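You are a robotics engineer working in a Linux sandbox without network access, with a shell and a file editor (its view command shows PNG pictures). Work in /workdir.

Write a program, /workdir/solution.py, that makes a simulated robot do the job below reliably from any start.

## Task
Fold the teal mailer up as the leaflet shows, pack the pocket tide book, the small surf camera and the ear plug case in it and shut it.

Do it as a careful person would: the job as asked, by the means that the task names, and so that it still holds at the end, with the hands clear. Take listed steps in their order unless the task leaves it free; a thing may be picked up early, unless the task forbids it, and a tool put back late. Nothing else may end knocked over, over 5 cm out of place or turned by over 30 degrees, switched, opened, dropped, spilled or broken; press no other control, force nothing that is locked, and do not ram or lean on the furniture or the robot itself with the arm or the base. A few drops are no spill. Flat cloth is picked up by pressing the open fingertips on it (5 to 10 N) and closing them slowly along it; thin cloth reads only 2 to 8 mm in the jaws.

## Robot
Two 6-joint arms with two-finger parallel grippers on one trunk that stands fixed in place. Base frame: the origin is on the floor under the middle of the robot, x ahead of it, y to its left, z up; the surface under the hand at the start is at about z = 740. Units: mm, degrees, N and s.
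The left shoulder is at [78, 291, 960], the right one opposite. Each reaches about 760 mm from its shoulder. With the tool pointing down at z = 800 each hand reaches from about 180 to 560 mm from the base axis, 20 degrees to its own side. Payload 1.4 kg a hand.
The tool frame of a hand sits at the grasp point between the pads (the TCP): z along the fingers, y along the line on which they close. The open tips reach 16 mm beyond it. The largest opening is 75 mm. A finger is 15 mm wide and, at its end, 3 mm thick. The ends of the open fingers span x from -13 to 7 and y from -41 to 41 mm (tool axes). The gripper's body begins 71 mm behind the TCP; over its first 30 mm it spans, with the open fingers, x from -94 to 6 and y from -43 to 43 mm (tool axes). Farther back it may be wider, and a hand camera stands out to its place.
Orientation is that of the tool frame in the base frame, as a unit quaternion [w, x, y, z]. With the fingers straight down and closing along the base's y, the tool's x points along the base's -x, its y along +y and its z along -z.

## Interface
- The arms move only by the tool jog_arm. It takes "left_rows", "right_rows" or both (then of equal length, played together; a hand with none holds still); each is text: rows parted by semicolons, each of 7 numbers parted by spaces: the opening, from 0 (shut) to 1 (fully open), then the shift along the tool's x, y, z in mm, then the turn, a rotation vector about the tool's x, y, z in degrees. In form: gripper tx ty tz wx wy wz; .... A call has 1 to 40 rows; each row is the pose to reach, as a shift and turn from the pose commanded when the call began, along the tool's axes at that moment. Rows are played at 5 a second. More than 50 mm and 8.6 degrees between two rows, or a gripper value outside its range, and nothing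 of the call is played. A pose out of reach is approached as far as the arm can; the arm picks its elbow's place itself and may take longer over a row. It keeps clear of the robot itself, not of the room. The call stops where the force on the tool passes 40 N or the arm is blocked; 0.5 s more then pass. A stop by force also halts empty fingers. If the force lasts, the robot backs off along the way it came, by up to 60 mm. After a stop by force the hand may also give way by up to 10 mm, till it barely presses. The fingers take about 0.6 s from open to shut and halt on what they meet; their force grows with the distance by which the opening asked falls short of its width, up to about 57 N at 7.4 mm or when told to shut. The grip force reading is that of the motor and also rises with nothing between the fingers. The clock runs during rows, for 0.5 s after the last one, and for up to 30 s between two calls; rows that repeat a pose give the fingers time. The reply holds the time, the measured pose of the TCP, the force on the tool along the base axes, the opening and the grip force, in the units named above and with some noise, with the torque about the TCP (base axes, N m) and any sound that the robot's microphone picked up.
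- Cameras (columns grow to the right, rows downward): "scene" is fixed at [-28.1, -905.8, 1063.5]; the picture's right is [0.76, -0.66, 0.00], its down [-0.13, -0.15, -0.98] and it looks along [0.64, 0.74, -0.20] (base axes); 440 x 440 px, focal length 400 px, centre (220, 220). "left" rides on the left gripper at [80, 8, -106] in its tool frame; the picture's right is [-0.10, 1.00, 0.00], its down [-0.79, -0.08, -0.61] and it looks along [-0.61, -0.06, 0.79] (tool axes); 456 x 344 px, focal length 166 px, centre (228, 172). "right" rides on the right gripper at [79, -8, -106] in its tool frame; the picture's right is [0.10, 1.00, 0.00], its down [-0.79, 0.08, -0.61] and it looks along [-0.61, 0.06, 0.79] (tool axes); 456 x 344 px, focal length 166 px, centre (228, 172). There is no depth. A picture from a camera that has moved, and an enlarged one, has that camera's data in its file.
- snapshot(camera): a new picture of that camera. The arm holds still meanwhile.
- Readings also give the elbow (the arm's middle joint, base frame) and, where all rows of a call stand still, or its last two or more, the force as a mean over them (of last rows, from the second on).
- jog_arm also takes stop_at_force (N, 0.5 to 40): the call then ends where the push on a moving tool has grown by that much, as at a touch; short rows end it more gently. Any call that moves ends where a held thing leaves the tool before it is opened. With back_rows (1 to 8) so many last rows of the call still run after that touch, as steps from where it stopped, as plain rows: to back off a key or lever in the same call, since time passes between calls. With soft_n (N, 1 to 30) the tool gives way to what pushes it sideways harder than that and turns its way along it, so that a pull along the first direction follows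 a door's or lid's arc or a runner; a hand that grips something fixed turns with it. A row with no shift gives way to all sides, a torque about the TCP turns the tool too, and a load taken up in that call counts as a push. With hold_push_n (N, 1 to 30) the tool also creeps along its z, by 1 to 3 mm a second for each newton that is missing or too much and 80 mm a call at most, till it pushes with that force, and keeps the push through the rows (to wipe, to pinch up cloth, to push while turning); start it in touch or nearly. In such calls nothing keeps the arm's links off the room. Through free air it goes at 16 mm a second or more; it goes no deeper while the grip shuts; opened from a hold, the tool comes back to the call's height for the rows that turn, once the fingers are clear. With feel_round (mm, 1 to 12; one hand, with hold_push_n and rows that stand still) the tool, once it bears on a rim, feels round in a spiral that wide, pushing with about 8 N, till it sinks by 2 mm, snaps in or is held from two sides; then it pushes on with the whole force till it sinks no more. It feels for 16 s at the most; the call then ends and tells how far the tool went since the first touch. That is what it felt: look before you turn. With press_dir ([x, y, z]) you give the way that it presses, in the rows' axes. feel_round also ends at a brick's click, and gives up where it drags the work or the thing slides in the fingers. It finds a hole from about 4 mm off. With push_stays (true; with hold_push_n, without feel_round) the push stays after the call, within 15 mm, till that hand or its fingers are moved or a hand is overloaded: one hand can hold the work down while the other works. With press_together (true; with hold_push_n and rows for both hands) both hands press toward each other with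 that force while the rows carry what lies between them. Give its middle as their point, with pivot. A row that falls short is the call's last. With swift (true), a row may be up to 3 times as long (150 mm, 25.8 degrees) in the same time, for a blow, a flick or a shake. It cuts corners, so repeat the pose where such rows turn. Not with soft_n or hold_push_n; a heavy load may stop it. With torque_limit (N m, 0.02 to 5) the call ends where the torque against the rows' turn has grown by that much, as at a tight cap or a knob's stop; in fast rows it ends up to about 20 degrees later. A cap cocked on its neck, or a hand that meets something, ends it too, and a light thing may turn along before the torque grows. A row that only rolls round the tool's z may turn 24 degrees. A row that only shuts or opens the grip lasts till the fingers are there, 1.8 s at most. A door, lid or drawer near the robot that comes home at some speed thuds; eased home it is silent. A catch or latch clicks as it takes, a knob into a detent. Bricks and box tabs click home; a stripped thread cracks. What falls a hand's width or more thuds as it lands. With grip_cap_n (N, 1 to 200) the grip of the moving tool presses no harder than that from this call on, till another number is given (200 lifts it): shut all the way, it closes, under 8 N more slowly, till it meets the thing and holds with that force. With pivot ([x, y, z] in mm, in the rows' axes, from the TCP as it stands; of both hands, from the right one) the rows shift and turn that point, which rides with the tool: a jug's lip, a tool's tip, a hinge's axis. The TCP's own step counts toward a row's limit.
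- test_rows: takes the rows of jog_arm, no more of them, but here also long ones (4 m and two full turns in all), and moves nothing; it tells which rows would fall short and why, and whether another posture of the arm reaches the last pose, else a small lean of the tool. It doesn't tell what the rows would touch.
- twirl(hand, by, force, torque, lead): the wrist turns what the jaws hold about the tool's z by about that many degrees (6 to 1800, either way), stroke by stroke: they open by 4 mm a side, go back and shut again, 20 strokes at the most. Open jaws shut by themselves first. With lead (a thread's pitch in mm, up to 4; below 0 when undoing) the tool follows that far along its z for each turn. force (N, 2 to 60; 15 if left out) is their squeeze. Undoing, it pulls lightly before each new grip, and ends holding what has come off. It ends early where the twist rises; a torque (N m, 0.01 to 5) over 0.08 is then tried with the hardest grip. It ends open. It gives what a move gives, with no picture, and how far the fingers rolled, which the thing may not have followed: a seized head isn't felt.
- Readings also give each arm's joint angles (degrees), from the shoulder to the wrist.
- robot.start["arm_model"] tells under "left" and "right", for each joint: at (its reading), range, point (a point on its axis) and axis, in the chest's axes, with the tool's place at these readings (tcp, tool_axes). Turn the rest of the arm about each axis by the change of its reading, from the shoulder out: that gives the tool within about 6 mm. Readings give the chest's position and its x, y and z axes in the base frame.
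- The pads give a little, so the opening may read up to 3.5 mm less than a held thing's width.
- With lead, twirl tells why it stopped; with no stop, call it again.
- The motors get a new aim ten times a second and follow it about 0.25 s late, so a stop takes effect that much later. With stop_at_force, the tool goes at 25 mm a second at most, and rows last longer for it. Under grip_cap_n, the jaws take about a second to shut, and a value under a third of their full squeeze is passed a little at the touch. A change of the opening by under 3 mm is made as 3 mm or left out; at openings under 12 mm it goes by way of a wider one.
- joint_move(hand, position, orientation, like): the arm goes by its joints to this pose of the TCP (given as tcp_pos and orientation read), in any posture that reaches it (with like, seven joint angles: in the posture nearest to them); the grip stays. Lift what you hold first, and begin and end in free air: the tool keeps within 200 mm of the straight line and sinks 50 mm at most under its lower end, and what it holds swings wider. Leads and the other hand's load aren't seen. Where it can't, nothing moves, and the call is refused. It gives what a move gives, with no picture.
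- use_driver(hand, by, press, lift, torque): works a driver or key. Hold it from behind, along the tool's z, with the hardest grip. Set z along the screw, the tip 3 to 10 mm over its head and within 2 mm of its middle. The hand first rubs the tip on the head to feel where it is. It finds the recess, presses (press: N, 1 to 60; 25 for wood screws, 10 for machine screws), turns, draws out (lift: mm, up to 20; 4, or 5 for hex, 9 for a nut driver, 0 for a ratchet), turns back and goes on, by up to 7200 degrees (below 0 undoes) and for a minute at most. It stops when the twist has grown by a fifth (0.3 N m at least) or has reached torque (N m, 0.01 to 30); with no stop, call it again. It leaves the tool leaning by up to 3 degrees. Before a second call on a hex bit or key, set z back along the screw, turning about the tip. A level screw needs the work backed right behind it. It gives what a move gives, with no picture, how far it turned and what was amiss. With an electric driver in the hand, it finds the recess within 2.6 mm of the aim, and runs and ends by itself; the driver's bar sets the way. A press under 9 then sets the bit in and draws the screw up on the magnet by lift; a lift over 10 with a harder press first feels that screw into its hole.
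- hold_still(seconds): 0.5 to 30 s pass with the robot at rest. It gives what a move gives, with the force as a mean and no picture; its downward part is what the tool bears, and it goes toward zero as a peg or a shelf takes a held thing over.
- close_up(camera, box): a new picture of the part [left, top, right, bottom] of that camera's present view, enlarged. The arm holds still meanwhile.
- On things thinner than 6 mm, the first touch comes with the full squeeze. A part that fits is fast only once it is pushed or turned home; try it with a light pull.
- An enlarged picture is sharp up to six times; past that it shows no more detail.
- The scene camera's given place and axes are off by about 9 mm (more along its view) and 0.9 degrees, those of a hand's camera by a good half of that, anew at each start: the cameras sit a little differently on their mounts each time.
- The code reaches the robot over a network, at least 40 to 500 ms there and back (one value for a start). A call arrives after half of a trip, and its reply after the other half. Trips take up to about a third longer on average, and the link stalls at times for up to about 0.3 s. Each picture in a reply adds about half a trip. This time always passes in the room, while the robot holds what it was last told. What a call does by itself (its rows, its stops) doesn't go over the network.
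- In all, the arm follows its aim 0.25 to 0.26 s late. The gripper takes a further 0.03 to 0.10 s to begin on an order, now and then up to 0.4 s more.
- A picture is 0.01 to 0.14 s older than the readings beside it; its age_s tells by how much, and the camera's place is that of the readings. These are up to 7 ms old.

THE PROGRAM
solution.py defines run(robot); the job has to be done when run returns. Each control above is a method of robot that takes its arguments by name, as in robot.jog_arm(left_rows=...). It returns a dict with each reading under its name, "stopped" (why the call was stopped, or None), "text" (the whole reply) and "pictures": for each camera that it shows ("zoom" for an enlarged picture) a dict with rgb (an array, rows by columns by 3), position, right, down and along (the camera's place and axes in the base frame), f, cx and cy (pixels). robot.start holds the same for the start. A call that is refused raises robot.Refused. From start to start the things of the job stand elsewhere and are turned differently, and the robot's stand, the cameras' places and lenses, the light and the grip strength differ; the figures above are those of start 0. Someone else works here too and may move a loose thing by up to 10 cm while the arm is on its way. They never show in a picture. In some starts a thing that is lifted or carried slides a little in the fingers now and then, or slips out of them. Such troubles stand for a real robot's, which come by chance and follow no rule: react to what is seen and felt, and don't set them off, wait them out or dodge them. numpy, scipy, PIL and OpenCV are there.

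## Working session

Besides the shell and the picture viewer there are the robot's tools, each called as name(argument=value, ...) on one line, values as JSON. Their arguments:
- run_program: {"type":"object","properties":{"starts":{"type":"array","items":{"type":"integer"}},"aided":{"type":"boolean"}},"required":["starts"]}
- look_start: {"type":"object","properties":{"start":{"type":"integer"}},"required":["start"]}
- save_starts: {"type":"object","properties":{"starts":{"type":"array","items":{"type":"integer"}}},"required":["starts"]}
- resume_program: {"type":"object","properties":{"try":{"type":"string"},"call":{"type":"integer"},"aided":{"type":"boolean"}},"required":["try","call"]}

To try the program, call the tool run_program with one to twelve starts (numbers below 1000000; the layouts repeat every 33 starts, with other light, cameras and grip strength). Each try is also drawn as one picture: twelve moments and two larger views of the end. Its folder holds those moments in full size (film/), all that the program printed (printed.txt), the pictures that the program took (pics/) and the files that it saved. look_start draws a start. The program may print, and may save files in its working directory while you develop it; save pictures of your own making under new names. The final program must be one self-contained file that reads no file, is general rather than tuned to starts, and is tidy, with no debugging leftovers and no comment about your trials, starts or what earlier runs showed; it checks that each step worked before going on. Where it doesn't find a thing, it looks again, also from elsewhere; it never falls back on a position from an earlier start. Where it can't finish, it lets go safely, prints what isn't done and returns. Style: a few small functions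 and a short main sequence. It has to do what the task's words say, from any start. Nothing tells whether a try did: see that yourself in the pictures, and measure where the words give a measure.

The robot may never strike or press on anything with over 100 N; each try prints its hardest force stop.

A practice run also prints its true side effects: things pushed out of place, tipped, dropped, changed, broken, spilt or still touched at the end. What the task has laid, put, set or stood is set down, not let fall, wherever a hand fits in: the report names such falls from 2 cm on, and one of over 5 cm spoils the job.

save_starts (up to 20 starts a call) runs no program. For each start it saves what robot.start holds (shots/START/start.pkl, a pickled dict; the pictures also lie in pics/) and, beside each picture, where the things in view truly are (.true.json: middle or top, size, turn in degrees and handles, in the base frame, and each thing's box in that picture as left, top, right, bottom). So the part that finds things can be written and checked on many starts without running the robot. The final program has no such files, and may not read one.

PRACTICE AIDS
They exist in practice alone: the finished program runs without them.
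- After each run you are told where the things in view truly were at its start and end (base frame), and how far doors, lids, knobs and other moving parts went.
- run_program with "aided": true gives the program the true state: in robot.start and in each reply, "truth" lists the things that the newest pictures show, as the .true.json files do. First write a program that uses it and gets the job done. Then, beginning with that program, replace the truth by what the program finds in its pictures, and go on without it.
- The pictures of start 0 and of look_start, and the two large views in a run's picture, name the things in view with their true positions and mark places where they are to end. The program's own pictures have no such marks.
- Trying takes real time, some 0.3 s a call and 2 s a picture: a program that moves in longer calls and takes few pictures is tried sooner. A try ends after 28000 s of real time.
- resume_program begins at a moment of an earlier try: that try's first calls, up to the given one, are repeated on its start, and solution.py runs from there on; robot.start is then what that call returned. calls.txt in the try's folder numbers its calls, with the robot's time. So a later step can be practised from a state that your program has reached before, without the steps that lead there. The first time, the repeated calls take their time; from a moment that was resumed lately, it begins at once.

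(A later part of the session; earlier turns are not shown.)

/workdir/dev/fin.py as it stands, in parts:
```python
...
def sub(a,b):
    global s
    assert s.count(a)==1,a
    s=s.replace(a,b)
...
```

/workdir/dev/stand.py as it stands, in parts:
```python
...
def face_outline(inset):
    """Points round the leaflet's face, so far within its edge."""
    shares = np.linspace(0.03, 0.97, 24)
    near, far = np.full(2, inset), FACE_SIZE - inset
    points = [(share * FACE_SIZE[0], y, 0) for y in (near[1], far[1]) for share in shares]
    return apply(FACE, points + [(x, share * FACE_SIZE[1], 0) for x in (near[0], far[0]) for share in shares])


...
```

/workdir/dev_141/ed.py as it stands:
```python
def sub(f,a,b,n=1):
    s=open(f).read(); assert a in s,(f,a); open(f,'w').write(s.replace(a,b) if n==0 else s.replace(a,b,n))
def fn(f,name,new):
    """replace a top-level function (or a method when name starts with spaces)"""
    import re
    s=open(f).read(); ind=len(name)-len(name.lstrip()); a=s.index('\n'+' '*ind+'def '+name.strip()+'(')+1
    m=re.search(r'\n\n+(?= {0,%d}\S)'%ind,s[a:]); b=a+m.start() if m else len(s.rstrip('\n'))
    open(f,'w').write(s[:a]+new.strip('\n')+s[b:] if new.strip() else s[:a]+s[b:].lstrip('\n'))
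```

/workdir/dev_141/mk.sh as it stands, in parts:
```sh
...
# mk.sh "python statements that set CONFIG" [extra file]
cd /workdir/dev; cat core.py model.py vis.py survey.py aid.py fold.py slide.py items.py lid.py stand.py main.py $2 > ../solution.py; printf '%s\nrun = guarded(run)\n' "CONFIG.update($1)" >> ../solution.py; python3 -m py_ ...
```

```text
truly, at the end (base frame, mm): teal mailer middle [451.0, 122.0, 741.0], turned -95.0 degrees; teal mailer inside top [455.0, 121.0, 743.0], turned -95.0 degrees; small surf camera middle [432.0, 147.0, 755.0], turned -94.0 degrees; teal mailer left wall top middle [459.0, 209.0, 805.0], turned to 88.8 degrees (shut 90.0, open 0.0); teal mailer left front ear middle [429.0, 212.0, 772.0], turned to 89.5 degrees (shut 90.0, open 0.0); teal mailer left outer wall middle [460.0, 212.0, 773.0], turned to 89.6 degrees (shut 90.0, open 0.0); teal mailer left inner wall middle [459.0, 205.0, 774.0], turned to 90.6 degrees (shut 90.0, open 0.0); teal mailer left back ear middle [489.0, 206.0, 771.0], turned to 89.5 degrees (shut 90.0, open 0.0); teal mailer front wall middle [397.0, 127.0, 773.0], turned to 89.2 degrees (shut 90.0, open 0.0); leaflet middle [611.0, -367.0, 873.0], turned -80.0 degrees; teal mailer tuck flap middle [400.0, 127.0, 772.0], turned to 88.2 degrees (shut 90.0, open 0.0); teal mailer lid middle [452.0, 122.0, 802.0], turned to 91.4 degrees (shut 90.0, open 0.0); teal mailer back wall middle [505.0, 117.0, 773.0], turned to 91.2 degrees (shut 90.0, open 0.0); teal mailer right wall top middle [443.0, 34.0, 805.0], turned to 86.7 degrees (shut 90.0, open 0.0); teal mailer right front ear middle [413.0, 37.0, 772.0], turned to 89.5 degrees (shut 90.0, open 0.0); teal mailer right lid wing middle [445.0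, 46.0, 779.0], turned to 97.5 degrees (shut 90.0, open 0.0)
truly, parts that move: teal mailer left lid wing turns from 90 (shut) to 0 (open) degrees: 0 at the start, 0 to 166.6 on the way, 98.2 at the end; teal mailer left front ear turns from 90 (shut) to 0 (open) degrees: -0 at the start, -12.8 to 154.5 on the way, 89.5 at the end; teal mailer left back ear turns from 90 (shut) to 0 (open) degrees: 0 at the start, -43.2 to 166.6 on the way, 89.5 at the end; teal mailer front wall turns from 90 (shut) to 0 (open) degrees: 0 at the start, 0 to 142 on the way, 89.2 at the end; teal mailer left inner wall turns from 90 (shut) to 0 (open) degrees: 0 at the start, -0.1 to 110.7 on the way, 90.6 at the end; teal mailer left wall top turns from 90 (shut) to 0 (open) degrees: 0 at the start, 0 to 99 on the way, 88.8 at the end; teal mailer left outer wall turns from 90 (shut) to 0 (open) degrees: -0 at the start, -0.1 to 90.4 on the way, 89.6 at the end; teal mailer lid turns from 90 (shut) to 0 (open) degrees: -0 at the start, -8.4 to 91.4 on the way, 91.4 at the end
The mailer is folded, packed and shut.

start 493: the program ran to its end; ended at 1605 s after 887 calls; force stops 0; side effects: none; picture: runs/141_start493/film.png
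truly, at the start (base frame, mm): teal mailer middle [493.0, -45.0, 741.0], turned 3.0 degrees; pocket tide book middle [390.0, 302.0, 748.0], turned -81.0 degrees; teal mailer inside top [493.0, -41.0, 743.0], turned 3.0 degrees; small surf camera middle [265.0, -260.0, 752.0], turned 109.0 degrees; ear plug case middle [297.0, 187.0, 749.0], turned -124.0 degrees; teal mailer left inner wall middle [302.0, -55.0, 741.0], turned to 0.0 degrees (shut 90.0, open 0.0); teal mailer left lid wing middle [382.0, 119.0, 741.0], turned to 0.0 degrees (shut 90.0, open 0.0); teal mailer left wall top middle [336.0, -53.0, 741.0], turned to 0.0 degrees (shut 90.0, open 0.0); teal mailer left outer wall middle [371.0, -51.0, 741.0], turned to -0.0 degrees (shut 90.0, open 0.0); teal mailer left back ear middle [378.0, 33.0, 741.0], turned to 0.0 degrees (shut 90.0, open 0.0); teal mailer left front ear middle [387.0, -135.0, 741.0], turned to -0.0 degrees (shut 90.0, open 0.0); teal mailer tuck flap middle [480.0, 205.0, 741.0], turned to -0.0 degrees (shut 90.0, open 0.0); teal mailer lid middle [484.0, 124.0, 741.0], turned to -0.0 degrees (shut 90.0, open 0.0); teal mailer back wall middle [489.0, 41.0, 741.0], turned to -0.0 degrees (shut 90.0, open 0.0); teal mailer front wall middle [498.0, -130.0, 741.0], turned to 0.0 degrees (shut 90.0, open 0.0); teal mailer right lid wing middle [587.0, 130.0, 741.0], turned to 0.0 degrees (shut 90.0, open 0.0)
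truly, at the end (base frame, mm): teal mailer middle [467.0, 113.0, 741.0], turned -93.0 degrees; teal mailer inside top [471.0, 113.0, 743.0], turned -93.0 degrees; small surf camera middle [448.0, 142.0, 755.0], turned -92.0 degrees; teal mailer left wall top middle [472.0, 201.0, 805.0], turned to 84.9 degrees (shut 90.0, open 0.0); teal mailer left front ear middle [441.0, 202.0, 772.0], turned to 89.5 degrees (shut 90.0, open 0.0); teal mailer left outer wall middle [472.0, 204.0, 773.0], turned to 89.6 degrees (shut 90.0, open 0.0); teal mailer left inner wall middle [471.0, 197.0, 774.0], turned to 94.4 degrees (shut 90.0, open 0.0); teal mailer left lid wing middle [472.0, 189.0, 779.0], turned to 98.7 degrees (shut 90.0, open 0.0); teal mailer left back ear middle [501.0, 199.0, 771.0], turned to 89.5 degrees (shut 90.0, open 0.0); teal mailer front wall middle [413.0, 116.0, 773.0], turned to 89.3 degrees (shut 90.0, open 0.0); teal mailer tuck flap middle [416.0, 116.0, 772.0], turned to 88.2 degrees (shut 90.0, open 0.0); teal mailer lid middle [467.0, 113.0, 802.0], turned to 91.4 degrees (shut 90.0, open 0.0); leaflet middle [640.0, -416.0, 873.0], turned -75.0 degrees; teal mailer back wall middle [520.0, 110.0, 773.0], turned to 91.1 degrees (shut 90.0, open 0.0); teal mailer right wall top middle [462.0, 26.0, 805.0], turned to 87.2 degrees (shut 90.0, open 0.0); teal mailer right front ear middle [432.0, 27.0, 772.0], turned to 89.5 degrees (shut 90.0, open 0.0)
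truly, parts that move: teal mailer left inner wall turns from 90 (shut) to 0 (open) degrees: 0 at the start, 0 to 110.2 on the way, 94.4 at the end; teal mailer left lid wing turns from 90 (shut) to 0 (open) degrees: 0 at the start, 0 to 166.6 on the way, 98.7 at the end; teal mailer left wall top turns from 90 (shut) to 0 (open) degrees: 0 at the start, -0.1 to 98.3 on the way, 84.9 at the end; teal mailer left outer wall turns from 90 (shut) to 0 (open) degrees: -0 at the start, -0 to 90.4 on the way, 89.6 at the end; teal mailer left back ear turns from 90 (shut) to 0 (open) degrees: 0 at the start, -30.9 to 161.9 on the way, 89.5 at the end; teal mailer left front ear turns from 90 (shut) to 0 (open) degrees: -0 at the start, -10.3 to 152.3 on the way, 89.5 at the end; teal mailer tuck flap turns from 90 (shut) to 0 (open) degrees: -0 at the start, -0.7 to 127.3 on the way, 88.2 at the end; teal mailer lid turns from 90 (shut) to 0 (open) degrees: -0 at the start, -5.7 to 91.4 on the way, 91.4 at the end
The mailer is folded, packed and shut.

start 483: the program ran to its end; ended at 1596 s after 812 calls; force stops 0; side effects: none; picture: runs/141_start483/film.png
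truly, at the start (base frame, mm): teal mailer middle [506.0, 23.0, 741.0], turned 28.0 degrees; pocket tide book middle [522.0, 325.0, 748.0], turned 86.0 degrees; teal mailer inside top [504.0, 27.0, 743.0], turned 28.0 degrees; small surf camera middle [462.0, -305.0, 752.0], turned -48.0 degrees; ear plug case middle [272.0, 409.0, 749.0], turned -27.0 degrees; teal mailer left inner wall middle [337.0, -66.0, 741.0], turned to 0.0 degrees (shut 90.0, open 0.0); teal mailer left wall top middle [367.0, -50.0, 741.0], turned to 0.0 degrees (shut 90.0, open 0.0); teal mailer tuck flap middle [390.0, 244.0, 741.0], turned to -0.0 degrees (shut 90.0, open 0.0); teal mailer left lid wing middle [336.0, 125.0, 741.0], turned to 0.0 degrees (shut 90.0, open 0.0); teal mailer left outer wall middle [398.0, -34.0, 741.0], turned to -0.0 degrees (shut 90.0, open 0.0); teal mailer lid middle [427.0, 173.0, 741.0], turned to -0.0 degrees (shut 90.0, open 0.0); teal mailer left front ear middle [447.0, -103.0, 741.0], turned to -0.0 degrees (shut 90.0, open 0.0); teal mailer left back ear middle [369.0, 45.0, 741.0], turned to 0.0 degrees (shut 90.0, open 0.0); teal mailer back wall middle [466.0, 99.0, 741.0], turned to -0.0 degrees (shut 90.0, open 0.0); teal mailer right lid wing middle [518.0, 221.0, 741.0], turned to 0.0 degrees (shut 90.0, open 0.0); teal mailer front wall middle [546.0, -52.0, 741.0], turned to 0.0 degrees (shut 90.0, open 0.0)
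truly, at the end (base frame, mm): teal mailer middle [444.0, 99.0, 741.0], turned -92.0 degrees; teal mailer inside top [448.0, 98.0, 743.0], turned -92.0 degrees; small surf camera middle [427.0, 124.0, 755.0], turned -92.0 degrees; teal mailer left wall top middle [447.0, 186.0, 805.0], turned to 89.0 degrees (shut 90.0, open 0.0); teal mailer left front ear middle [416.0, 187.0, 772.0], turned to 89.5 degrees (shut 90.0, open 0.0); teal mailer left outer wall middle [447.0, 190.0, 773.0], turned to 89.6 degrees (shut 90.0, open 0.0); teal mailer left inner wall middle [447.0, 182.0, 774.0], turned to 90.4 degrees (shut 90.0, open 0.0); teal mailer left back ear middle [477.0, 185.0, 771.0], turned to 89.5 degrees (shut 90.0, open 0.0); teal mailer front wall middle [389.0, 101.0, 773.0], turned to 89.3 degrees (shut 90.0, open 0.0); teal mailer tuck flap middle [392.0, 101.0, 772.0], turned to 88.2 degrees (shut 90.0, open 0.0); teal mailer lid middle [444.0, 99.0, 802.0], turned to 91.4 degrees (shut 90.0, open 0.0); leaflet middle [680.0, -366.0, 873.0], turned -81.0 degrees; teal mailer back wall middle [497.0, 96.0, 773.0], turned to 91.1 degrees (shut 90.0, open 0.0)
truly, parts that move: teal mailer left inner wall turns from 90 (shut) to 0 (open) degrees: 0 at the start, -0.1 to 109.9 on the way, 90.4 at the end; teal mailer left wall top turns from 90 (shut) to 0 (open) degrees: 0 at the start, -0.1 to 98.6 on the way, 89 at the end; teal mailer tuck flap turns from 90 (shut) to 0 (open) degrees: -0 at the start, -1.4 to 130.3 on the way, 88.2 at the end; teal mailer left lid wing turns from 90 (shut) to 0 (open) degrees: 0 at the start, -0.1 to 162.4 on the way, 95.6 at the end; teal mailer left outer wall turns from 90 (shut) to 0 (open) degrees: -0 at the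 start, -0 to 90.4 on the way, 89.6 at the end; teal mailer lid turns from 90 (shut) to 0 (open) degrees: -0 at the start, -8.8 to 91.4 on the way, 91.4 at the end; teal mailer left front ear turns from 90 (shut) to 0 (open) degrees: -0 at the start, -10.8 to 156.3 on the way, 89.5 at the end; teal mailer left back ear turns from 90 (shut) to 0 (open) degrees: 0 at the start, -45.7 to 156.7 on the way, 89.5 at the end
The mailer is folded, packed and shut.

start 484: the program ran to its end; ended at 1769 s after 925 calls; force stops 0; side effects: none; picture: runs/141_start484/film.png
truly, at the start (base frame, mm): teal mailer middle [420.0, 56.0, 741.0], turned -75.0 degrees; pocket tide book middle [670.0, 356.0, 748.0], turned 61.0 degrees; teal mailer inside top [424.0, 57.0, 743.0], turned -75.0 degrees; small surf camera middle [629.0, -203.0, 752.0], turned -35.0 degrees; ear plug case middle [448.0, 497.0, 749.0], turned 91.0 degrees; teal mailer right inner wall middle [469.0, -129.0, 741.0], turned to 0.0 degrees (shut 90.0, open 0.0); teal mailer right wall top middle [460.0, -96.0, 741.0], turned to 0.0 degrees (shut 90.0, open 0.0); teal mailer right front ear middle [367.0, -73.0, 741.0], turned to -0.0 degrees (shut 90.0, open 0.0); teal mailer left inner wall middle [371.0, 241.0, 741.0], turned to 0.0 degrees (shut 90.0, open 0.0); teal mailer right outer wall middle [451.0, -63.0, 741.0], turned to -0.0 degrees (shut 90.0, open 0.0); teal mailer left wall top middle [380.0, 208.0, 741.0], turned to 0.0 degrees (shut 90.0, open 0.0)
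truly, at the end (base frame, mm): teal mailer middle [455.0, 101.0, 741.0], turned -91.0 degrees; teal mailer inside top [459.0, 101.0, 743.0], turned -91.0 degrees; small surf camera middle [435.0, 124.0, 755.0], turned 90.0 degrees; teal mailer left wall top middle [456.0, 189.0, 805.0], turned to 85.8 degrees (shut 90.0, open 0.0); teal mailer left front ear middle [425.0, 189.0, 772.0], turned to 89.5 degrees (shut 90.0, open 0.0); teal mailer left outer wall middle [456.0, 193.0, 773.0], turned to 89.6 degrees (shut 90.0, open 0.0); teal mailer left inner wall middle [456.0, 185.0, 774.0], turned to 93.5 degrees (shut 90.0, open 0.0); teal mailer left lid wing middle [457.0, 178.0, 779.0], turned to 97.1 degrees (shut 90.0, open 0.0); teal mailer left back ear middle [485.0, 189.0, 771.0], turned to 89.5 degrees (shut 90.0, open 0.0); teal mailer front wall middle [400.0, 102.0, 773.0], turned to 89.2 degrees (shut 90.0, open 0.0); teal mailer tuck flap middle [403.0, 102.0, 772.0], turned to 88.4 degrees (shut 90.0, open 0.0); teal mailer lid middle [455.0, 101.0, 802.0], turned to 91.2 degrees (shut 90.0, open 0.0); teal mailer back wall middle [508.0, 101.0, 773.0], turned to 91.2 degrees (shut 90.0, open 0.0); teal mailer right wall top middle [454.0, 14.0, 805.0], turned to 88.4 degrees (shut 90.0, open 0.0); teal mailer right front ear middle [423.0, 14.0, 772.0], turned to 89.5 degrees (shut 90.0, open 0.0); teal mailer right lid wing middle [455.0, 22.0, 779.0], turned to 89.8 degrees (shut 90.0, open 0.0)
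truly, parts that move: teal mailer right inner wall turns from 90 (shut) to 0 (open) degrees: 0 at the start, -0.1 to 112.3 on the way, 90.9 at the end; teal mailer right wall top turns from 90 (shut) to 0 (open) degrees: 0 at the start, 0 to 97.5 on the way, 88.4 at the end; teal mailer right front ear turns from 90 (shut) to 0 (open) degrees: -0 at the start, -6.7 to 148.8 on the way, 89.5 at the end; teal mailer left inner wall turns from 90 (shut) to 0 (open) degrees: 0 at the start, 0 to 109.9 on the way, 93.5 at the end; teal mailer right outer wall turns from 90 (shut) to 0 (open) degrees: -0 at the start, -0 to 90.4 on the way, 89.6 at the end; teal mailer left wall top turns from 90 (shut) to 0 (open) degrees: 0 at the start, 0 to 98.2 on the way, 85.8 at the end; teal mailer left outer wall turns from 90 (shut) to 0 (open) degrees: -0 at the start, -0 to 90.4 on the way, 89.6 at the end; teal mailer left front ear turns from 90 (shut) to 0 (open) degrees: -0 at the start, -6.7 to 154.2 on the way, 89.5 at the end
Trouble: the book was not between the jaws
Step not achieved at attempt 1: setting the book aside
The mailer is folded, packed and shut.

start 466: the program ran to its end; ended at 1827 s after 906 calls; force stops 0; side effects: none; picture: runs/141_start466/film.png
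truly, at the start (base frame, mm): teal mailer middle [522.0, -15.0, 741.0], turned 123.0 degrees; pocket tide book middle [661.0, 318.0, 748.0], turned -180.0 degrees; teal mailer inside top [519.0, -18.0, 743.0], turned 123.0 degrees; small surf camera middle [537.0, -226.0, 752.0], turned -72.0 degrees; ear plug case middle [397.0, 285.0, 749.0], turned -96.0 degrees; teal mailer tuck flap middle [314.0, -152.0, 741.0], turned to -0.0 degrees (shut 90.0, open 0.0); teal mailer lid middle [381.0, -108.0, 741.0], turned to -0.0 degrees (shut 90.0, open 0.0); teal mailer right lid wing middle [324.0, -23.0, 741.0], turned to 0.0 degrees (shut 90.0, open 0.0); teal mailer left lid wing middle [437.0, -194.0, 741.0], turned to 0.0 degrees (shut 90.0, open 0.0); teal mailer back wall middle [451.0, -62.0, 741.0], turned to -0.0 degrees (shut 90.0, open 0.0); teal mailer right inner wall middle [417.0, 145.0, 741.0], turned to 0.0 degrees (shut 90.0, open 0.0); teal mailer right back ear middle [391.0, 31.0, 741.0], turned to 0.0 degrees (shut 90.0, open 0.0); teal mailer right wall top middle [436.0, 116.0, 741.0], turned to 0.0 degrees (shut 90.0, open 0.0); teal mailer left back ear middle [513.0, -154.0, 741.0], turned to 0.0 degrees (shut 90.0, open 0.0); teal mailer right outer wall middle [455.0, 87.0, 741.0], turned to -0.0 degrees (shut 90.0, open 0.0); teal mailer right front ear middle [531.0, 124.0, 741.0], turned to -0.0 degrees (shut 90.0, open 0.0)
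truly, at the end (base frame, mm): teal mailer middle [441.0, 97.0, 741.0], turned -93.0 degrees; teal mailer inside top [445.0, 97.0, 743.0], turned -93.0 degrees; small surf camera middle [425.0, 123.0, 755.0], turned 87.0 degrees; teal mailer left wall top middle [446.0, 184.0, 805.0], turned to 88.9 degrees (shut 90.0, open 0.0); teal mailer left front ear middle [415.0, 186.0, 772.0], turned to 89.5 degrees (shut 90.0, open 0.0); teal mailer left outer wall middle [446.0, 188.0, 773.0], turned to 89.6 degrees (shut 90.0, open 0.0); teal mailer left inner wall middle [446.0, 181.0, 774.0], turned to 90.5 degrees (shut 90.0, open 0.0); teal mailer left back ear middle [475.0, 183.0, 771.0], turned to 89.5 degrees (shut 90.0, open 0.0); teal mailer front wall middle [386.0, 100.0, 773.0], turned to 89.3 degrees (shut 90.0, open 0.0); teal mailer tuck flap middle [389.0, 100.0, 772.0], turned to 88.3 degrees (shut 90.0, open 0.0); teal mailer lid middle [441.0, 97.0, 802.0], turned to 91.3 degrees (shut 90.0, open 0.0); teal mailer back wall middle [494.0, 94.0, 773.0], turned to 91.1 degrees (shut 90.0, open 0.0); teal mailer right wall top middle [436.0, 9.0, 805.0], turned to 85.8 degrees (shut 90.0, open 0.0); teal mailer right lid wing middle [437.0, 20.0, 779.0], turned to 97.5 degrees (shut 90.0, open 0.0); teal mailer right front ear middle [405.0, 11.0, 772.0], turned to 89.5 degrees (shut 90.0, open 0.0); teal mailer right inner wall middle [436.0, 13.0, 774.0], turned to 93.5 degrees (shut 90.0, open 0.0)
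truly, parts that move: teal mailer tuck flap turns from 90 (shut) to 0 (open) degrees: -0 at the start, -0.1 to 134.7 on the way, 88.3 at the end; teal mailer lid turns from 90 (shut) to 0 (open) degrees: -0 at the start, -5.8 to 91.4 on the way, 91.3 at the end; teal mailer right lid wing turns from 90 (shut) to 0 (open) degrees: 0 at the start, 0 to 164 on the way, 97.5 at the end; teal mailer left lid wing turns from 90 (shut) to 0 (open) degrees: 0 at the start, -0.2 to 163.5 on the way, 96.1 at the end; teal mailer back wall turns from 90 (shut) to 0 (open) degrees: -0 at the start, -0.1 to 147.6 on the way, 91.1 at the end; teal mailer right inner wall turns from 90 (shut) to 0 (open) degrees: 0 at the start, 0 to 113.1 on the way, 93.5 at the end; teal mailer right back ear turns from 90 (shut) to 0 (open) degrees: 0 at the start, -30 to 152.6 on the way, 89.5 at the end; teal mailer right wall top turns from 90 (shut) to 0 (open) degrees: 0 at the start, -0.4 to 98.7 on the way, 85.8 at the end
Step not achieved at attempt 1: raising the front wall
Trouble: stopped in row 5 (left hand): the arm was blocked; the commanded pose is now the measured one
Step not achieved at attempt 1: folding the tuck flap
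The mailer is folded, packed and shut.

start 477: the program ran to its end; ended at 1378 s after 821 calls; force stops 0; side effects: none; picture: runs/141_start477/film.png
truly, at the start (base frame, mm): teal mailer middle [397.0, -41.0, 741.0], turned -68.0 degrees; pocket tide book middle [405.0, 311.0, 748.0], turned -29.0 degrees; teal mailer inside top [400.0, -39.0, 743.0], turned -68.0 degrees; small surf camera middle [312.0, -288.0, 752.0], turned -96.0 degrees; ear plug case middle [463.0, 197.0, 749.0], turned 22.0 degrees; teal mailer left inner wall middle [326.0, 137.0, 741.0], turned to 0.0 degrees (shut 90.0, open 0.0); teal mailer left wall top middle [338.0, 106.0, 741.0], turned to 0.0 degrees (shut 90.0, open 0.0); teal mailer left outer wall middle [351.0, 73.0, 741.0], turned to -0.0 degrees (shut 90.0, open 0.0); teal mailer left back ear middle [434.0, 94.0, 741.0], turned to 0.0 degrees (shut 90.0, open 0.0); teal mailer left front ear middle [277.0, 32.0, 741.0], turned to -0.0 degrees (shut 90.0, open 0.0); teal mailer front wall middle [317.0, -72.0, 741.0], turned to 0.0 degrees (shut 90.0, open 0.0); teal mailer left lid wing middle [516.0, 117.0, 741.0], turned to 0.0 degrees (shut 90.0, open 0.0); teal mailer right front ear middle [360.0, -175.0, 741.0], turned to -0.0 degrees (shut 90.0, open 0.0); teal mailer back wall middle [476.0, -9.0, 741.0], turned to -0.0 degrees (shut 90.0, open 0.0); teal mailer right outer wall middle [442.0, -154.0, 741.0], turned to -0.0 degrees (shut 90.0, open 0.0); teal mailer right wall top middle [455.0, -187.0, 741.0], turned to 0.0 degrees (shut 90.0, open 0.0)
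truly, at the end (base frame, mm): teal mailer middle [462.0, 106.0, 741.0], turned -92.0 degrees; teal mailer inside top [466.0, 106.0, 743.0], turned -92.0 degrees; small surf camera middle [443.0, 129.0, 755.0], turned -92.0 degrees; teal mailer left wall top middle [466.0, 194.0, 805.0], turned to 86.8 degrees (shut 90.0, open 0.0); teal mailer left front ear middle [435.0, 195.0, 772.0], turned to 89.5 degrees (shut 90.0, open 0.0); teal mailer left outer wall middle [466.0, 197.0, 773.0], turned to 89.6 degrees (shut 90.0, open 0.0); teal mailer left inner wall middle [466.0, 190.0, 774.0], turned to 92.5 degrees (shut 90.0, open 0.0); teal mailer left back ear middle [495.0, 193.0, 771.0], turned to 89.5 degrees (shut 90.0, open 0.0); teal mailer front wall middle [408.0, 109.0, 773.0], turned to 89.3 degrees (shut 90.0, open 0.0); teal mailer tuck flap middle [411.0, 109.0, 772.0], turned to 88.4 degrees (shut 90.0, open 0.0); teal mailer lid middle [462.0, 106.0, 802.0], turned to 91.2 degrees (shut 90.0, open 0.0); teal mailer back wall middle [515.0, 104.0, 773.0], turned to 91.1 degrees (shut 90.0, open 0.0); teal mailer right wall top middle [458.0, 19.0, 805.0], turned to 89.5 degrees (shut 90.0, open 0.0); teal mailer right front ear middle [428.0, 20.0, 772.0], turned to 89.5 degrees (shut 90.0, open 0.0); teal mailer right lid wing middle [460.0, 29.0, 779.0], turned to 95.0 degrees (shut 90.0, open 0.0); teal mailer right inner wall middle [458.0, 22.0, 774.0], turned to 89.8 degrees (shut 90.0, open 0.0)
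truly, parts that move: teal mailer left inner wall turns from 90 (shut) to 0 (open) degrees: 0 at the start, -0.1 to 107.5 on the way, 92.5 at the end; teal mailer left wall top turns from 90 (shut) to 0 (open) degrees: 0 at the start, 0 to 99.2 on the way, 86.8 at the end; teal mailer left outer wall turns from 90 (shut) to 0 (open) degrees: -0 at the start, -0 to 90.4 on the way, 89.6 at the end; teal mailer left back ear turns from 90 (shut) to 0 (open) degrees: 0 at the start, -32.7 to 161.3 on the way, 89.5 at the end; teal mailer left front ear turns from 90 (shut) to 0 (open) degrees: -0 at the start, -8.5 to 151.9 on the way, 89.5 at the end; teal mailer front wall turns from 90 (shut) to 0 (open) degrees: 0 at the start, 0 to 140.5 on the way, 89.3 at the end; teal mailer left lid wing turns from 90 (shut) to 0 (open) degrees: 0 at the start, 0 to 163.3 on the way, 94.7 at the end; teal mailer right front ear turns from 90 (shut) to 0 (open) degrees: -0 at the start, -8.5 to 149.3 on the way, 89.5 at the end
The mailer is folded, packed and shut.

start 490: the program ran to its end; ended at 1499 s after 902 calls; force stops 1, the hardest at 40 N; side effects: none; picture: runs/141_start490/film.png
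truly, at the start (base frame, mm): teal mailer middle [271.0, 6.0, 741.0], turned -79.0 degrees; pocket tide book middle [408.0, 387.0, 748.0], turned 61.0 degrees; teal mailer inside top [275.0, 7.0, 743.0], turned -79.0 degrees; small surf camera middle [339.0, -356.0, 752.0], turned 13.0 degrees; ear plug case middle [426.0, 255.0, 749.0], turned -28.0 degrees; teal mailer right outer wall middle [294.0, -114.0, 741.0], turned to -0.0 degrees (shut 90.0, open 0.0); teal mailer right front ear middle [209.0, -119.0, 741.0], turned to -0.0 degrees (shut 90.0, open 0.0); teal mailer right wall top middle [300.0, -148.0, 741.0], turned to 0.0 degrees (shut 90.0, open 0.0); teal mailer left back ear middle [333.0, 131.0, 741.0], turned to 0.0 degrees (shut 90.0, open 0.0); teal mailer front wall middle [187.0, -10.0, 741.0], turned to -0.0 degrees (shut 90.0, open 0.0); teal mailer right back ear middle [374.0, -87.0, 741.0], turned to 0.0 degrees (shut 90.0, open 0.0); teal mailer left inner wall middle [235.0, 194.0, 741.0], turned to 0.0 degrees (shut 90.0, open 0.0); teal mailer left wall top middle [241.0, 161.0, 741.0], turned to 0.0 degrees (shut 90.0, open 0.0); teal mailer right inner wall middle [307.0, -182.0, 741.0], turned to 0.0 degrees (shut 90.0, open 0.0); teal mailer left lid wing middle [418.0, 139.0, 741.0], turned to 0.0 degrees (shut 90.0, open 0.0); teal mailer back wall middle [355.0, 22.0, 741.0], turned to -0.0 degrees (shut 90.0, open 0.0)
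truly, at the end (base frame, mm): teal mailer middle [467.0, 106.0, 741.0], turned -92.0 degrees; pocket tide book middle [466.0, 62.0, 751.0], turned 2.0 degrees; teal mailer inside top [471.0, 106.0, 743.0], turned -92.0 degrees; ear plug case middle [488.0, 134.0, 752.0], turned -60.0 degrees; teal mailer left wall top middle [471.0, 194.0, 805.0], turned to 90.4 degrees (shut 90.0, open 0.0); teal mailer left outer wall middle [471.0, 197.0, 773.0], turned to 89.6 degrees (shut 90.0, open 0.0); teal mailer left inner wall middle [470.0, 190.0, 773.0], turned to 88.9 degrees (shut 90.0, open 0.0); teal mailer left lid wing middle [471.0, 183.0, 779.0], turned to 97.4 degrees (shut 90.0, open 0.0); teal mailer front wall middle [413.0, 108.0, 773.0], turned to 89.3 degrees (shut 90.0, open 0.0); teal mailer tuck flap middle [416.0, 108.0, 772.0], turned to 88.3 degrees (shut 90.0, open 0.0); teal mailer lid middle [467.0, 106.0, 802.0], turned to 91.3 degrees (shut 90.0, open 0.0); teal mailer back wall middle [520.0, 104.0, 773.0], turned to 91.1 degrees (shut 90.0, open 0.0); leaflet middle [678.0, -479.0, 873.0], turned -85.0 degrees; teal mailer right wall top middle [464.0, 19.0, 805.0], turned to 89.0 degrees (shut 90.0, open 0.0); teal mailer right lid wing middle [465.0, 26.0, 779.0], turned to 89.1 degrees (shut 90.0, open 0.0); teal mailer right inner wall middle [464.0, 22.0, 774.0], turned to 90.4 degrees (shut 90.0, open 0.0)
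truly, parts that move: teal mailer right outer wall turns from 90 (shut) to 0 (open) degrees: -0 at the start, -0 to 90.5 on the way, 89.6 at the end; teal mailer right front ear turns from 90 (shut) to 0 (open) degrees: -0 at the start, -18.3 to 154.1 on the way, 89.5 at the end; teal mailer right wall top turns from 90 (shut) to 0 (open) degrees: 0 at the start, 0 to 98.3 on the way, 89 at the end; teal mailer left back ear turns from 90 (shut) to 0 (open) degrees: 0 at the start, -34.6 to 160 on the way, 89.5 at the end; teal mailer front wall turns from 90 (shut) to 0 (open) degrees: -0 at the start, -0 to 144.6 on the way, 89.3 at the end; teal mailer right back ear turns from 90 (shut) to 0 (open) degrees: 0 at the start, -34.6 to 158.6 on the way, 89.5 at the end; teal mailer left inner wall turns from 90 (shut) to 0 (open) degrees: 0 at the start, -0.1 to 107.2 on the way, 88.9 at the end; teal mailer left wall top turns from 90 (shut) to 0 (open) degrees: 0 at the start, -0.1 to 99 on the way, 90.4 at the end
Trouble: stopped in row 11 (left hand): the force on the tool passed its limit at 40 N (the readings are from after the stop); the commanded pose is now the measured one
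Step not achieved at attempt 1: raising the front wall
Trouble: the book was not between the jaws
Step not achieved at attempt 1: packing the book
The mailer is folded, packed and shut.
```

```bash
cd /workdir; cat dev/inside.py; python3 dev/inside.py 141; OMP_NUM_THREADS=1 timeout 400 python3 dev/leaf.py 141
```

```text
import sys,glob,os,json,re,numpy as np
from PIL import Image, ImageDraw
ims=[]
for d in sorted(glob.glob('/workdir/runs/%s_start*'%sys.argv[1])):
    fs=sorted(glob.glob(d+'/pics/*_zoom.json'),key=lambda f:int(os.path.basename(f).split('_')[0]))
    pick=None
    for f in fs:
        j=json.load(open(f)); c=j.get('camera',j) if isinstance(j.get('camera',j),dict) else j
        p,a=np.array(c['position']),np.array(c['along'])
        if 930<p[2]<1040 and 300<p[0]<460 and abs(p[1]-100)<130 and a[2]<-0.55: pick=f
    im=Image.open(pick[:-4]+'png').convert('RGB'); im=im.resize((420,im.height*420//im.width)); ImageDraw.Draw(im).text((3,3),d.split('/')[-1]+' '+os.path.basename(pick),fill='yellow'); ims.append(im)
h=max(i.height for i in ims); W=Image.new('RGB',(420*3,h*((len(ims)+2)//3)))
for k,i in enumerate(ims): W.paste(i,(420*(k%3),h*(k//3)))
W.save('/workdir/v/inside.png')
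[ 575.78877707 -178.21127973  742.        ] [ 516.15544446 -594.52628127  742.        ] [ 722.26745699 -199.19301666 1003.54746689] 420.56428148561184 300.50509877774914 60.50044237828067 [np.float64(619.2114507285286), np.float64(-396.859648962985), np.float64(-98.15164871625569)]
141_start463 L 1 start [ 691. -263.  -76.] (0.96) corner [568. -77.]  moved  25.5 mm  -0.5 deg (0.95)
141_start466 L 4 start [ 792. -393.  -93.] (0.99) corner [ 730. -178.]  moved   0.2 mm   0.0 deg (0.99)
141_start468 L 6 start [ 554. -292.  -74.] (0.99) corner [ 425. -109.]  moved  24.4 mm   2.2 deg (0.97)
141_start471 L 9 start [ 578. -434.  -89.] (0.99) corner [ 500. -225.]  moved   7.5 mm  -0.4 deg (0.99)
141_start474 L12 start [ 574. -415.  -86.] (0.97) corner [ 488. -210.]  moved  10.7 mm  -1.3 deg (0.97)
141_start477 L15 start [ 736. -415.  -93.] (0.99) corner [ 675. -200.]  moved   0.1 mm  -0.0 deg (0.99)
141_start483 L21 start [ 675. -330.  -81.] (0.98) corner [ 567. -135.]  moved   0.1 mm   0.0 deg (0.99)
141_start484 L22 start [ 834. -300.  -99.] (0.92) corner [794. -81.]  moved   0.0 mm   0.0 deg (0.93)
141_start487 L25 start [ 505. -401. -105.] (0.92) corner [ 489. -179.]  moved  17.8 mm  -1.0 deg (0.55)
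141_start488 L26 start [ 592. -352.  -80.] (0.95) corner [ 483. -157.]  moved  10.8 mm   0.4 deg (0.95)
141_start490 L28 start [ 673. -478.  -85.] (0.98) corner [ 582. -275.]  moved   0.1 mm  -0.0 deg (0.98)
141_start493 L31 start [ 633. -390.  -72.] (0.90) corner [ 497. -214.]  moved  12.2 mm   0.3 deg (0.90)
```

View /workdir/v/inside.png

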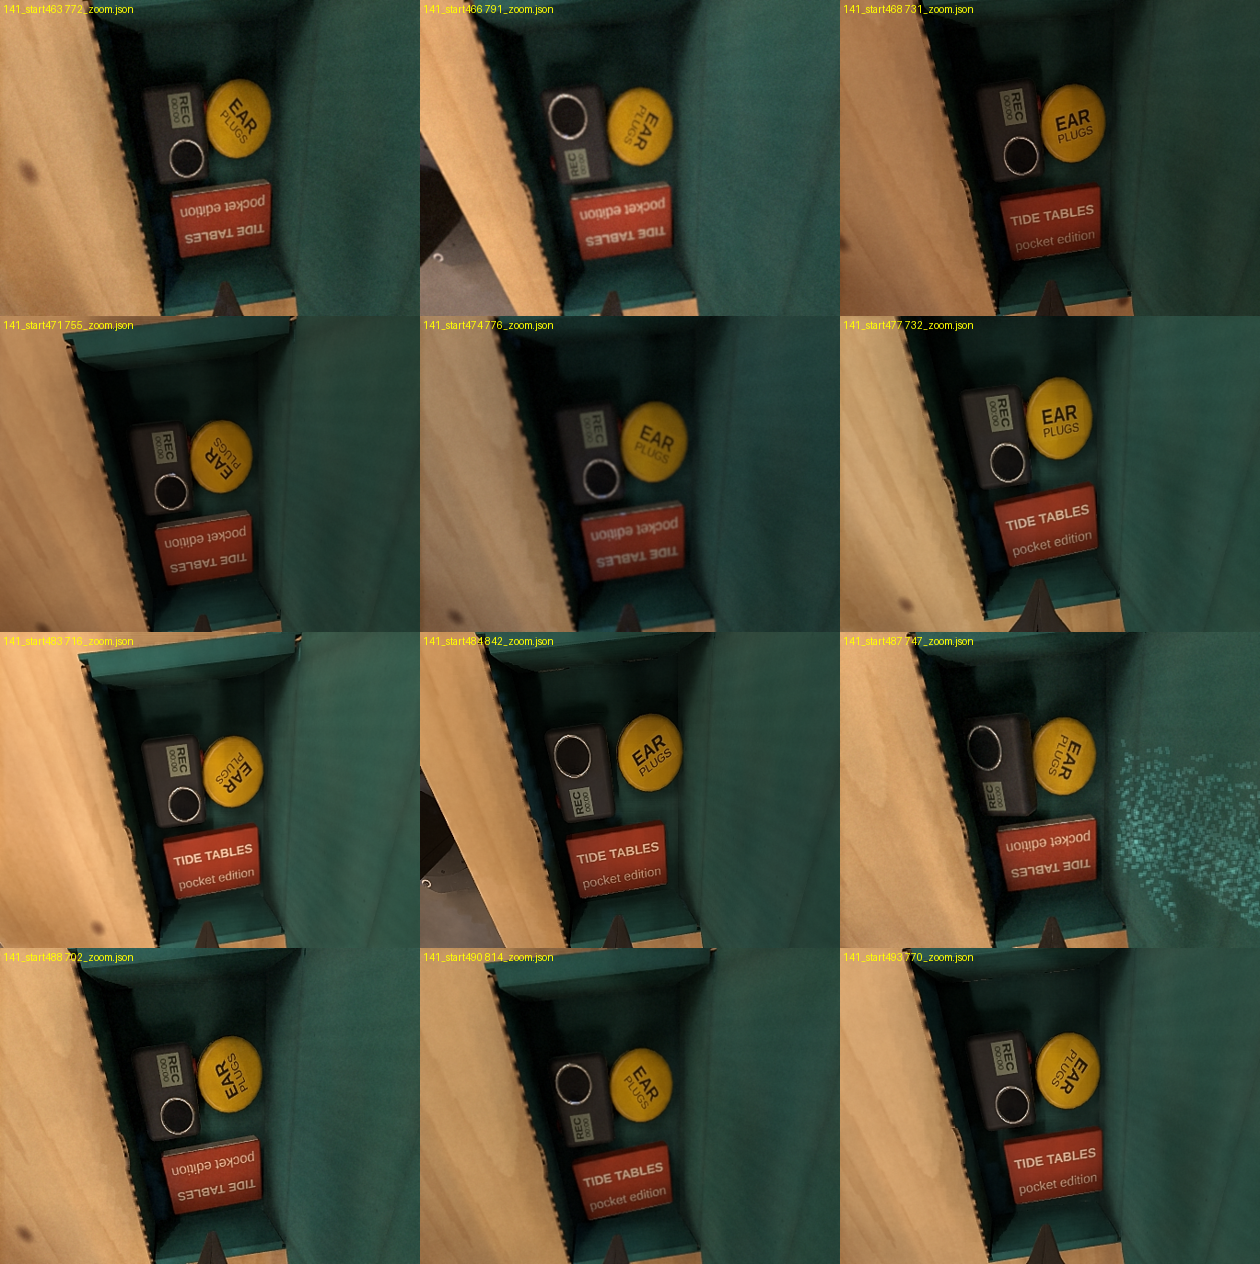

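View /workdir/runs/141_start490/film.png

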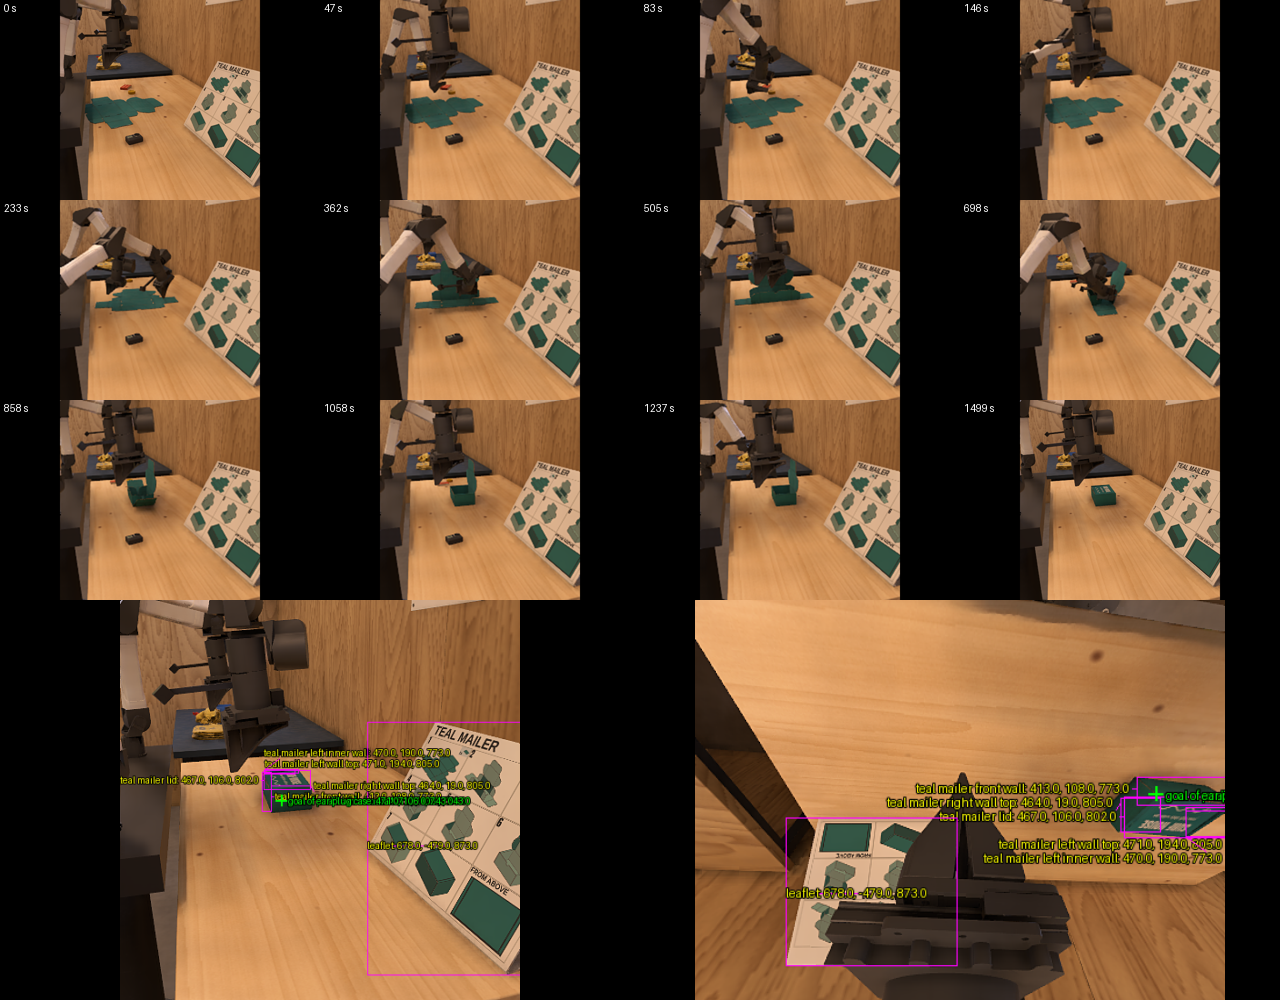

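```bash
cd /workdir
sed -n 1354p solution.py; echo; head -40 solution.py; grep -n -i -E "truth|open\(|note\(|debug|trial|start [0-9]|run [0-9]|TODO|import " solution.py; echo; grep -n "  # " solution.py | cut -c1-170 | wc -l; grep -n "print(" solution.py
```

```text
            outlines = [face_outline(inset) @ frames[:, :3, :3].transpose(0, 2, 1) + frames[:, None, :3, 3] for inset in (step, -step)]

"""Fold the teal mailer up, pack the tide book, the ear plug case and the surf camera in it, and shut it.

The hand cameras find the flat blank, whose known shape also serves to calibrate both arms. One hand then holds the
mailer down while the other bends each crease past square, since the card springs back. After each step a model of
the mailer is fitted to new pictures, and the step is repeated till its folds measure as they should. Where the
leaflet's stand leaves the hands too little room, it is pushed back first and drawn to its place again at the end.
"""
import copy
import itertools
import re

import numpy as np
import cv2
from scipy.optimize import least_squares
from scipy.spatial.transform import Rotation

TABLE = 740.0
X, Y, Z = np.eye(3)
FLIP = np.diag([-1.0, 1.0, -1.0])
TIP = np.array([2.0, 0.0, 16.0])                      # middle of the fingers' ends, tool frame
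LOW = np.array([-148, -88, 2, -88, 2, -118.0])
HIGH = np.array([173, 118, 175, 88, 178, 118.0])
STIFFNESS = np.array([80, 80, 80, 10, 10, 10.0])      # N m / rad
FRICTION = np.array([0.27, 0.95, 0.55, 0.45, 0.6, 0.45])  # degrees by which a moving joint trails
HULL = np.array([(0, 0, 0)] + [(x, y, z) for x in (-96, 4) for y in (-43, 43) for z in (-87, -180)]
                + [(100, y, z) for y in (-25, 25) for z in (-105, -150)])  # corners of the hand and its camera


class Trouble(Exception):
    """A step did not work."""


# ---------------------------------------------------------------- geometry

def vec(*values):
    return np.array(values, float)


def unit(v):
    return v / np.linalg.norm(v)
8:import copy
9:import itertools
10:import re
12:import numpy as np
13:import cv2
14:from scipy.optimize import least_squares
15:from scipy.spatial.transform import Rotation

23
1494:            print("Trouble:", trouble)
1503:            print(f"Step not achieved at attempt {self.tries + 1}: {what}")
1790:            print("Not done:", "; ".join(name for name, *_ in [step, *to_do]))
1792:    print("The mailer is folded, packed and shut.")
```

```bash
cd /workdir/dev; python3 - <<'E'
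from ed import *
sub('stand.py','''            outlines = [face_outline(inset) @ frames[:, :3, :3].transpose(0, 2, 1) + frames[:, None, :3, 3] for inset in (step, -step)]
''','''            turns, shifts = frames[:, :3, :3].transpose(0, 2, 1), frames[:, None, :3, 3]
            outlines = [face_outline(inset) @ turns + shifts for inset in (step, -step)]
''')
E
python3 fin.py; cp ../solution.py ../final_142.py; diff ../final_141.py ../final_142.py; grep -n "#" ../solution.py | cut -c1-190
```

```text
undefined []
unused ['__getitem__', 'run', '_', '__init__']
1794 lines, longest 129
1354c1354,1355
<             outlines = [face_outline(inset) @ frames[:, :3, :3].transpose(0, 2, 1) + frames[:, None, :3, 3] for inset in (step, -step)]
---
>             turns, shifts = frames[:, :3, :3].transpose(0, 2, 1), frames[:, None, :3, 3]
>             outlines = [face_outline(inset) @ turns + shifts for inset in (step, -step)]
20:TIP = np.array([2.0, 0.0, 16.0])                      # middle of the fingers' ends, tool frame
23:STIFFNESS = np.array([80, 80, 80, 10, 10, 10.0])      # N m / rad
24:FRICTION = np.array([0.27, 0.95, 0.55, 0.45, 0.6, 0.45])  # degrees by which a moving joint trails
26:                + [(100, y, z) for y in (-25, 25) for z in (-105, -150)])  # corners of the hand and its camera
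33:# ---------------------------------------------------------------- geometry
112:# ---------------------------------------------------------------- arms
119:        self.errors = np.zeros(18)          # joint offsets, base shift and turn, camera turn, hand shift
120:        self.stated = self.lens = None      # the camera's pose in the frame of the fingers' ends, as told and as found
121:        self.clicks = 0                     # how many were heard so far
126:        self.taken_at = None                # where the thing in the jaws was picked up
127:        self.bearing = np.zeros(3)          # where on the hand the force acts
128:        self.stand = None                   # where the leaflet stands
242:            if q[2] > 60 or self.at[2, 3] < TABLE + 70:     # else it was the friction of a stretched arm, read as a force
271:        if "left the tool" in stop and first.taken_at is None:      # the card sprang out of the jaws: go on from there
298:# ---------------------------------------------------------------- the mailer
387:# ---------------------------------------------------------------- seeing
389:WHOLE, UPPER = (0, 0, 456, 344), (114, 0, 342, 172)     # parts of a hand camera's view; the upper is free of the hand
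591:    if {"back"} <= set(creases) <= {"back", "front"}:       # the outline alone may take the tall lid's slant for a shift
646:# ---------------------------------------------------------------- surveying
737:# ---------------------------------------------------------------- folding
860:    arm.move((arm.aim, 0, down))        # from here on the push itself holds the mailer down
898:    if np.linalg.norm((arm.at - arm.aim)[:3, 3]) < 11:      # else the finger is caught, and would overturn the wall
964:        if tries > 1 and arm.side < 0:      # an ear is in the way where its wall leans out
980:# ---------------------------------------------------------------- sliding the flat blank
982:# pairs of opposite inner corners, each with its way out, and the sense of turning that the pair drives best
1038:    level = {arm: max((arm.at - arm.aim)[2, 3] - 4, 0) for arm in arms}       # where the table felt higher than reckoned
1044:            outward = max(heading @ unit(T[:3, 3] - (60, 300 * arm.side, TABLE)), 0)        # that way a finger digs in
1055:# ---------------------------------------------------------------- the things to pack
1058:# width in the jaws, the hand's pitch and lean, and where it goes down in the mailer and is slid to
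1207:# ---------------------------------------------------------------- the lid
1209:HINGE = vec(54.8, 0, 64.4)      # of the lid, in a station's frame
1324:# ---------------------------------------------------------------- the leaflet's loose stand
1326:# the face, from the left end of its foot: x along the foot, y up the slope, z toward the reader
1329:WRIST_MOTOR = vec(-150, 0, -160)      # its outer end, tool frame
1440:# ---------------------------------------------------------------- the job
1525:    mailer = vec(job.mailer["x"], job.mailer["y"], 175 if job.mailer["back"] > 45 else 0)       # the hand would hit it
1695:            hold_floor(arm.other, station)      # a loose wall clings to the jaws
```

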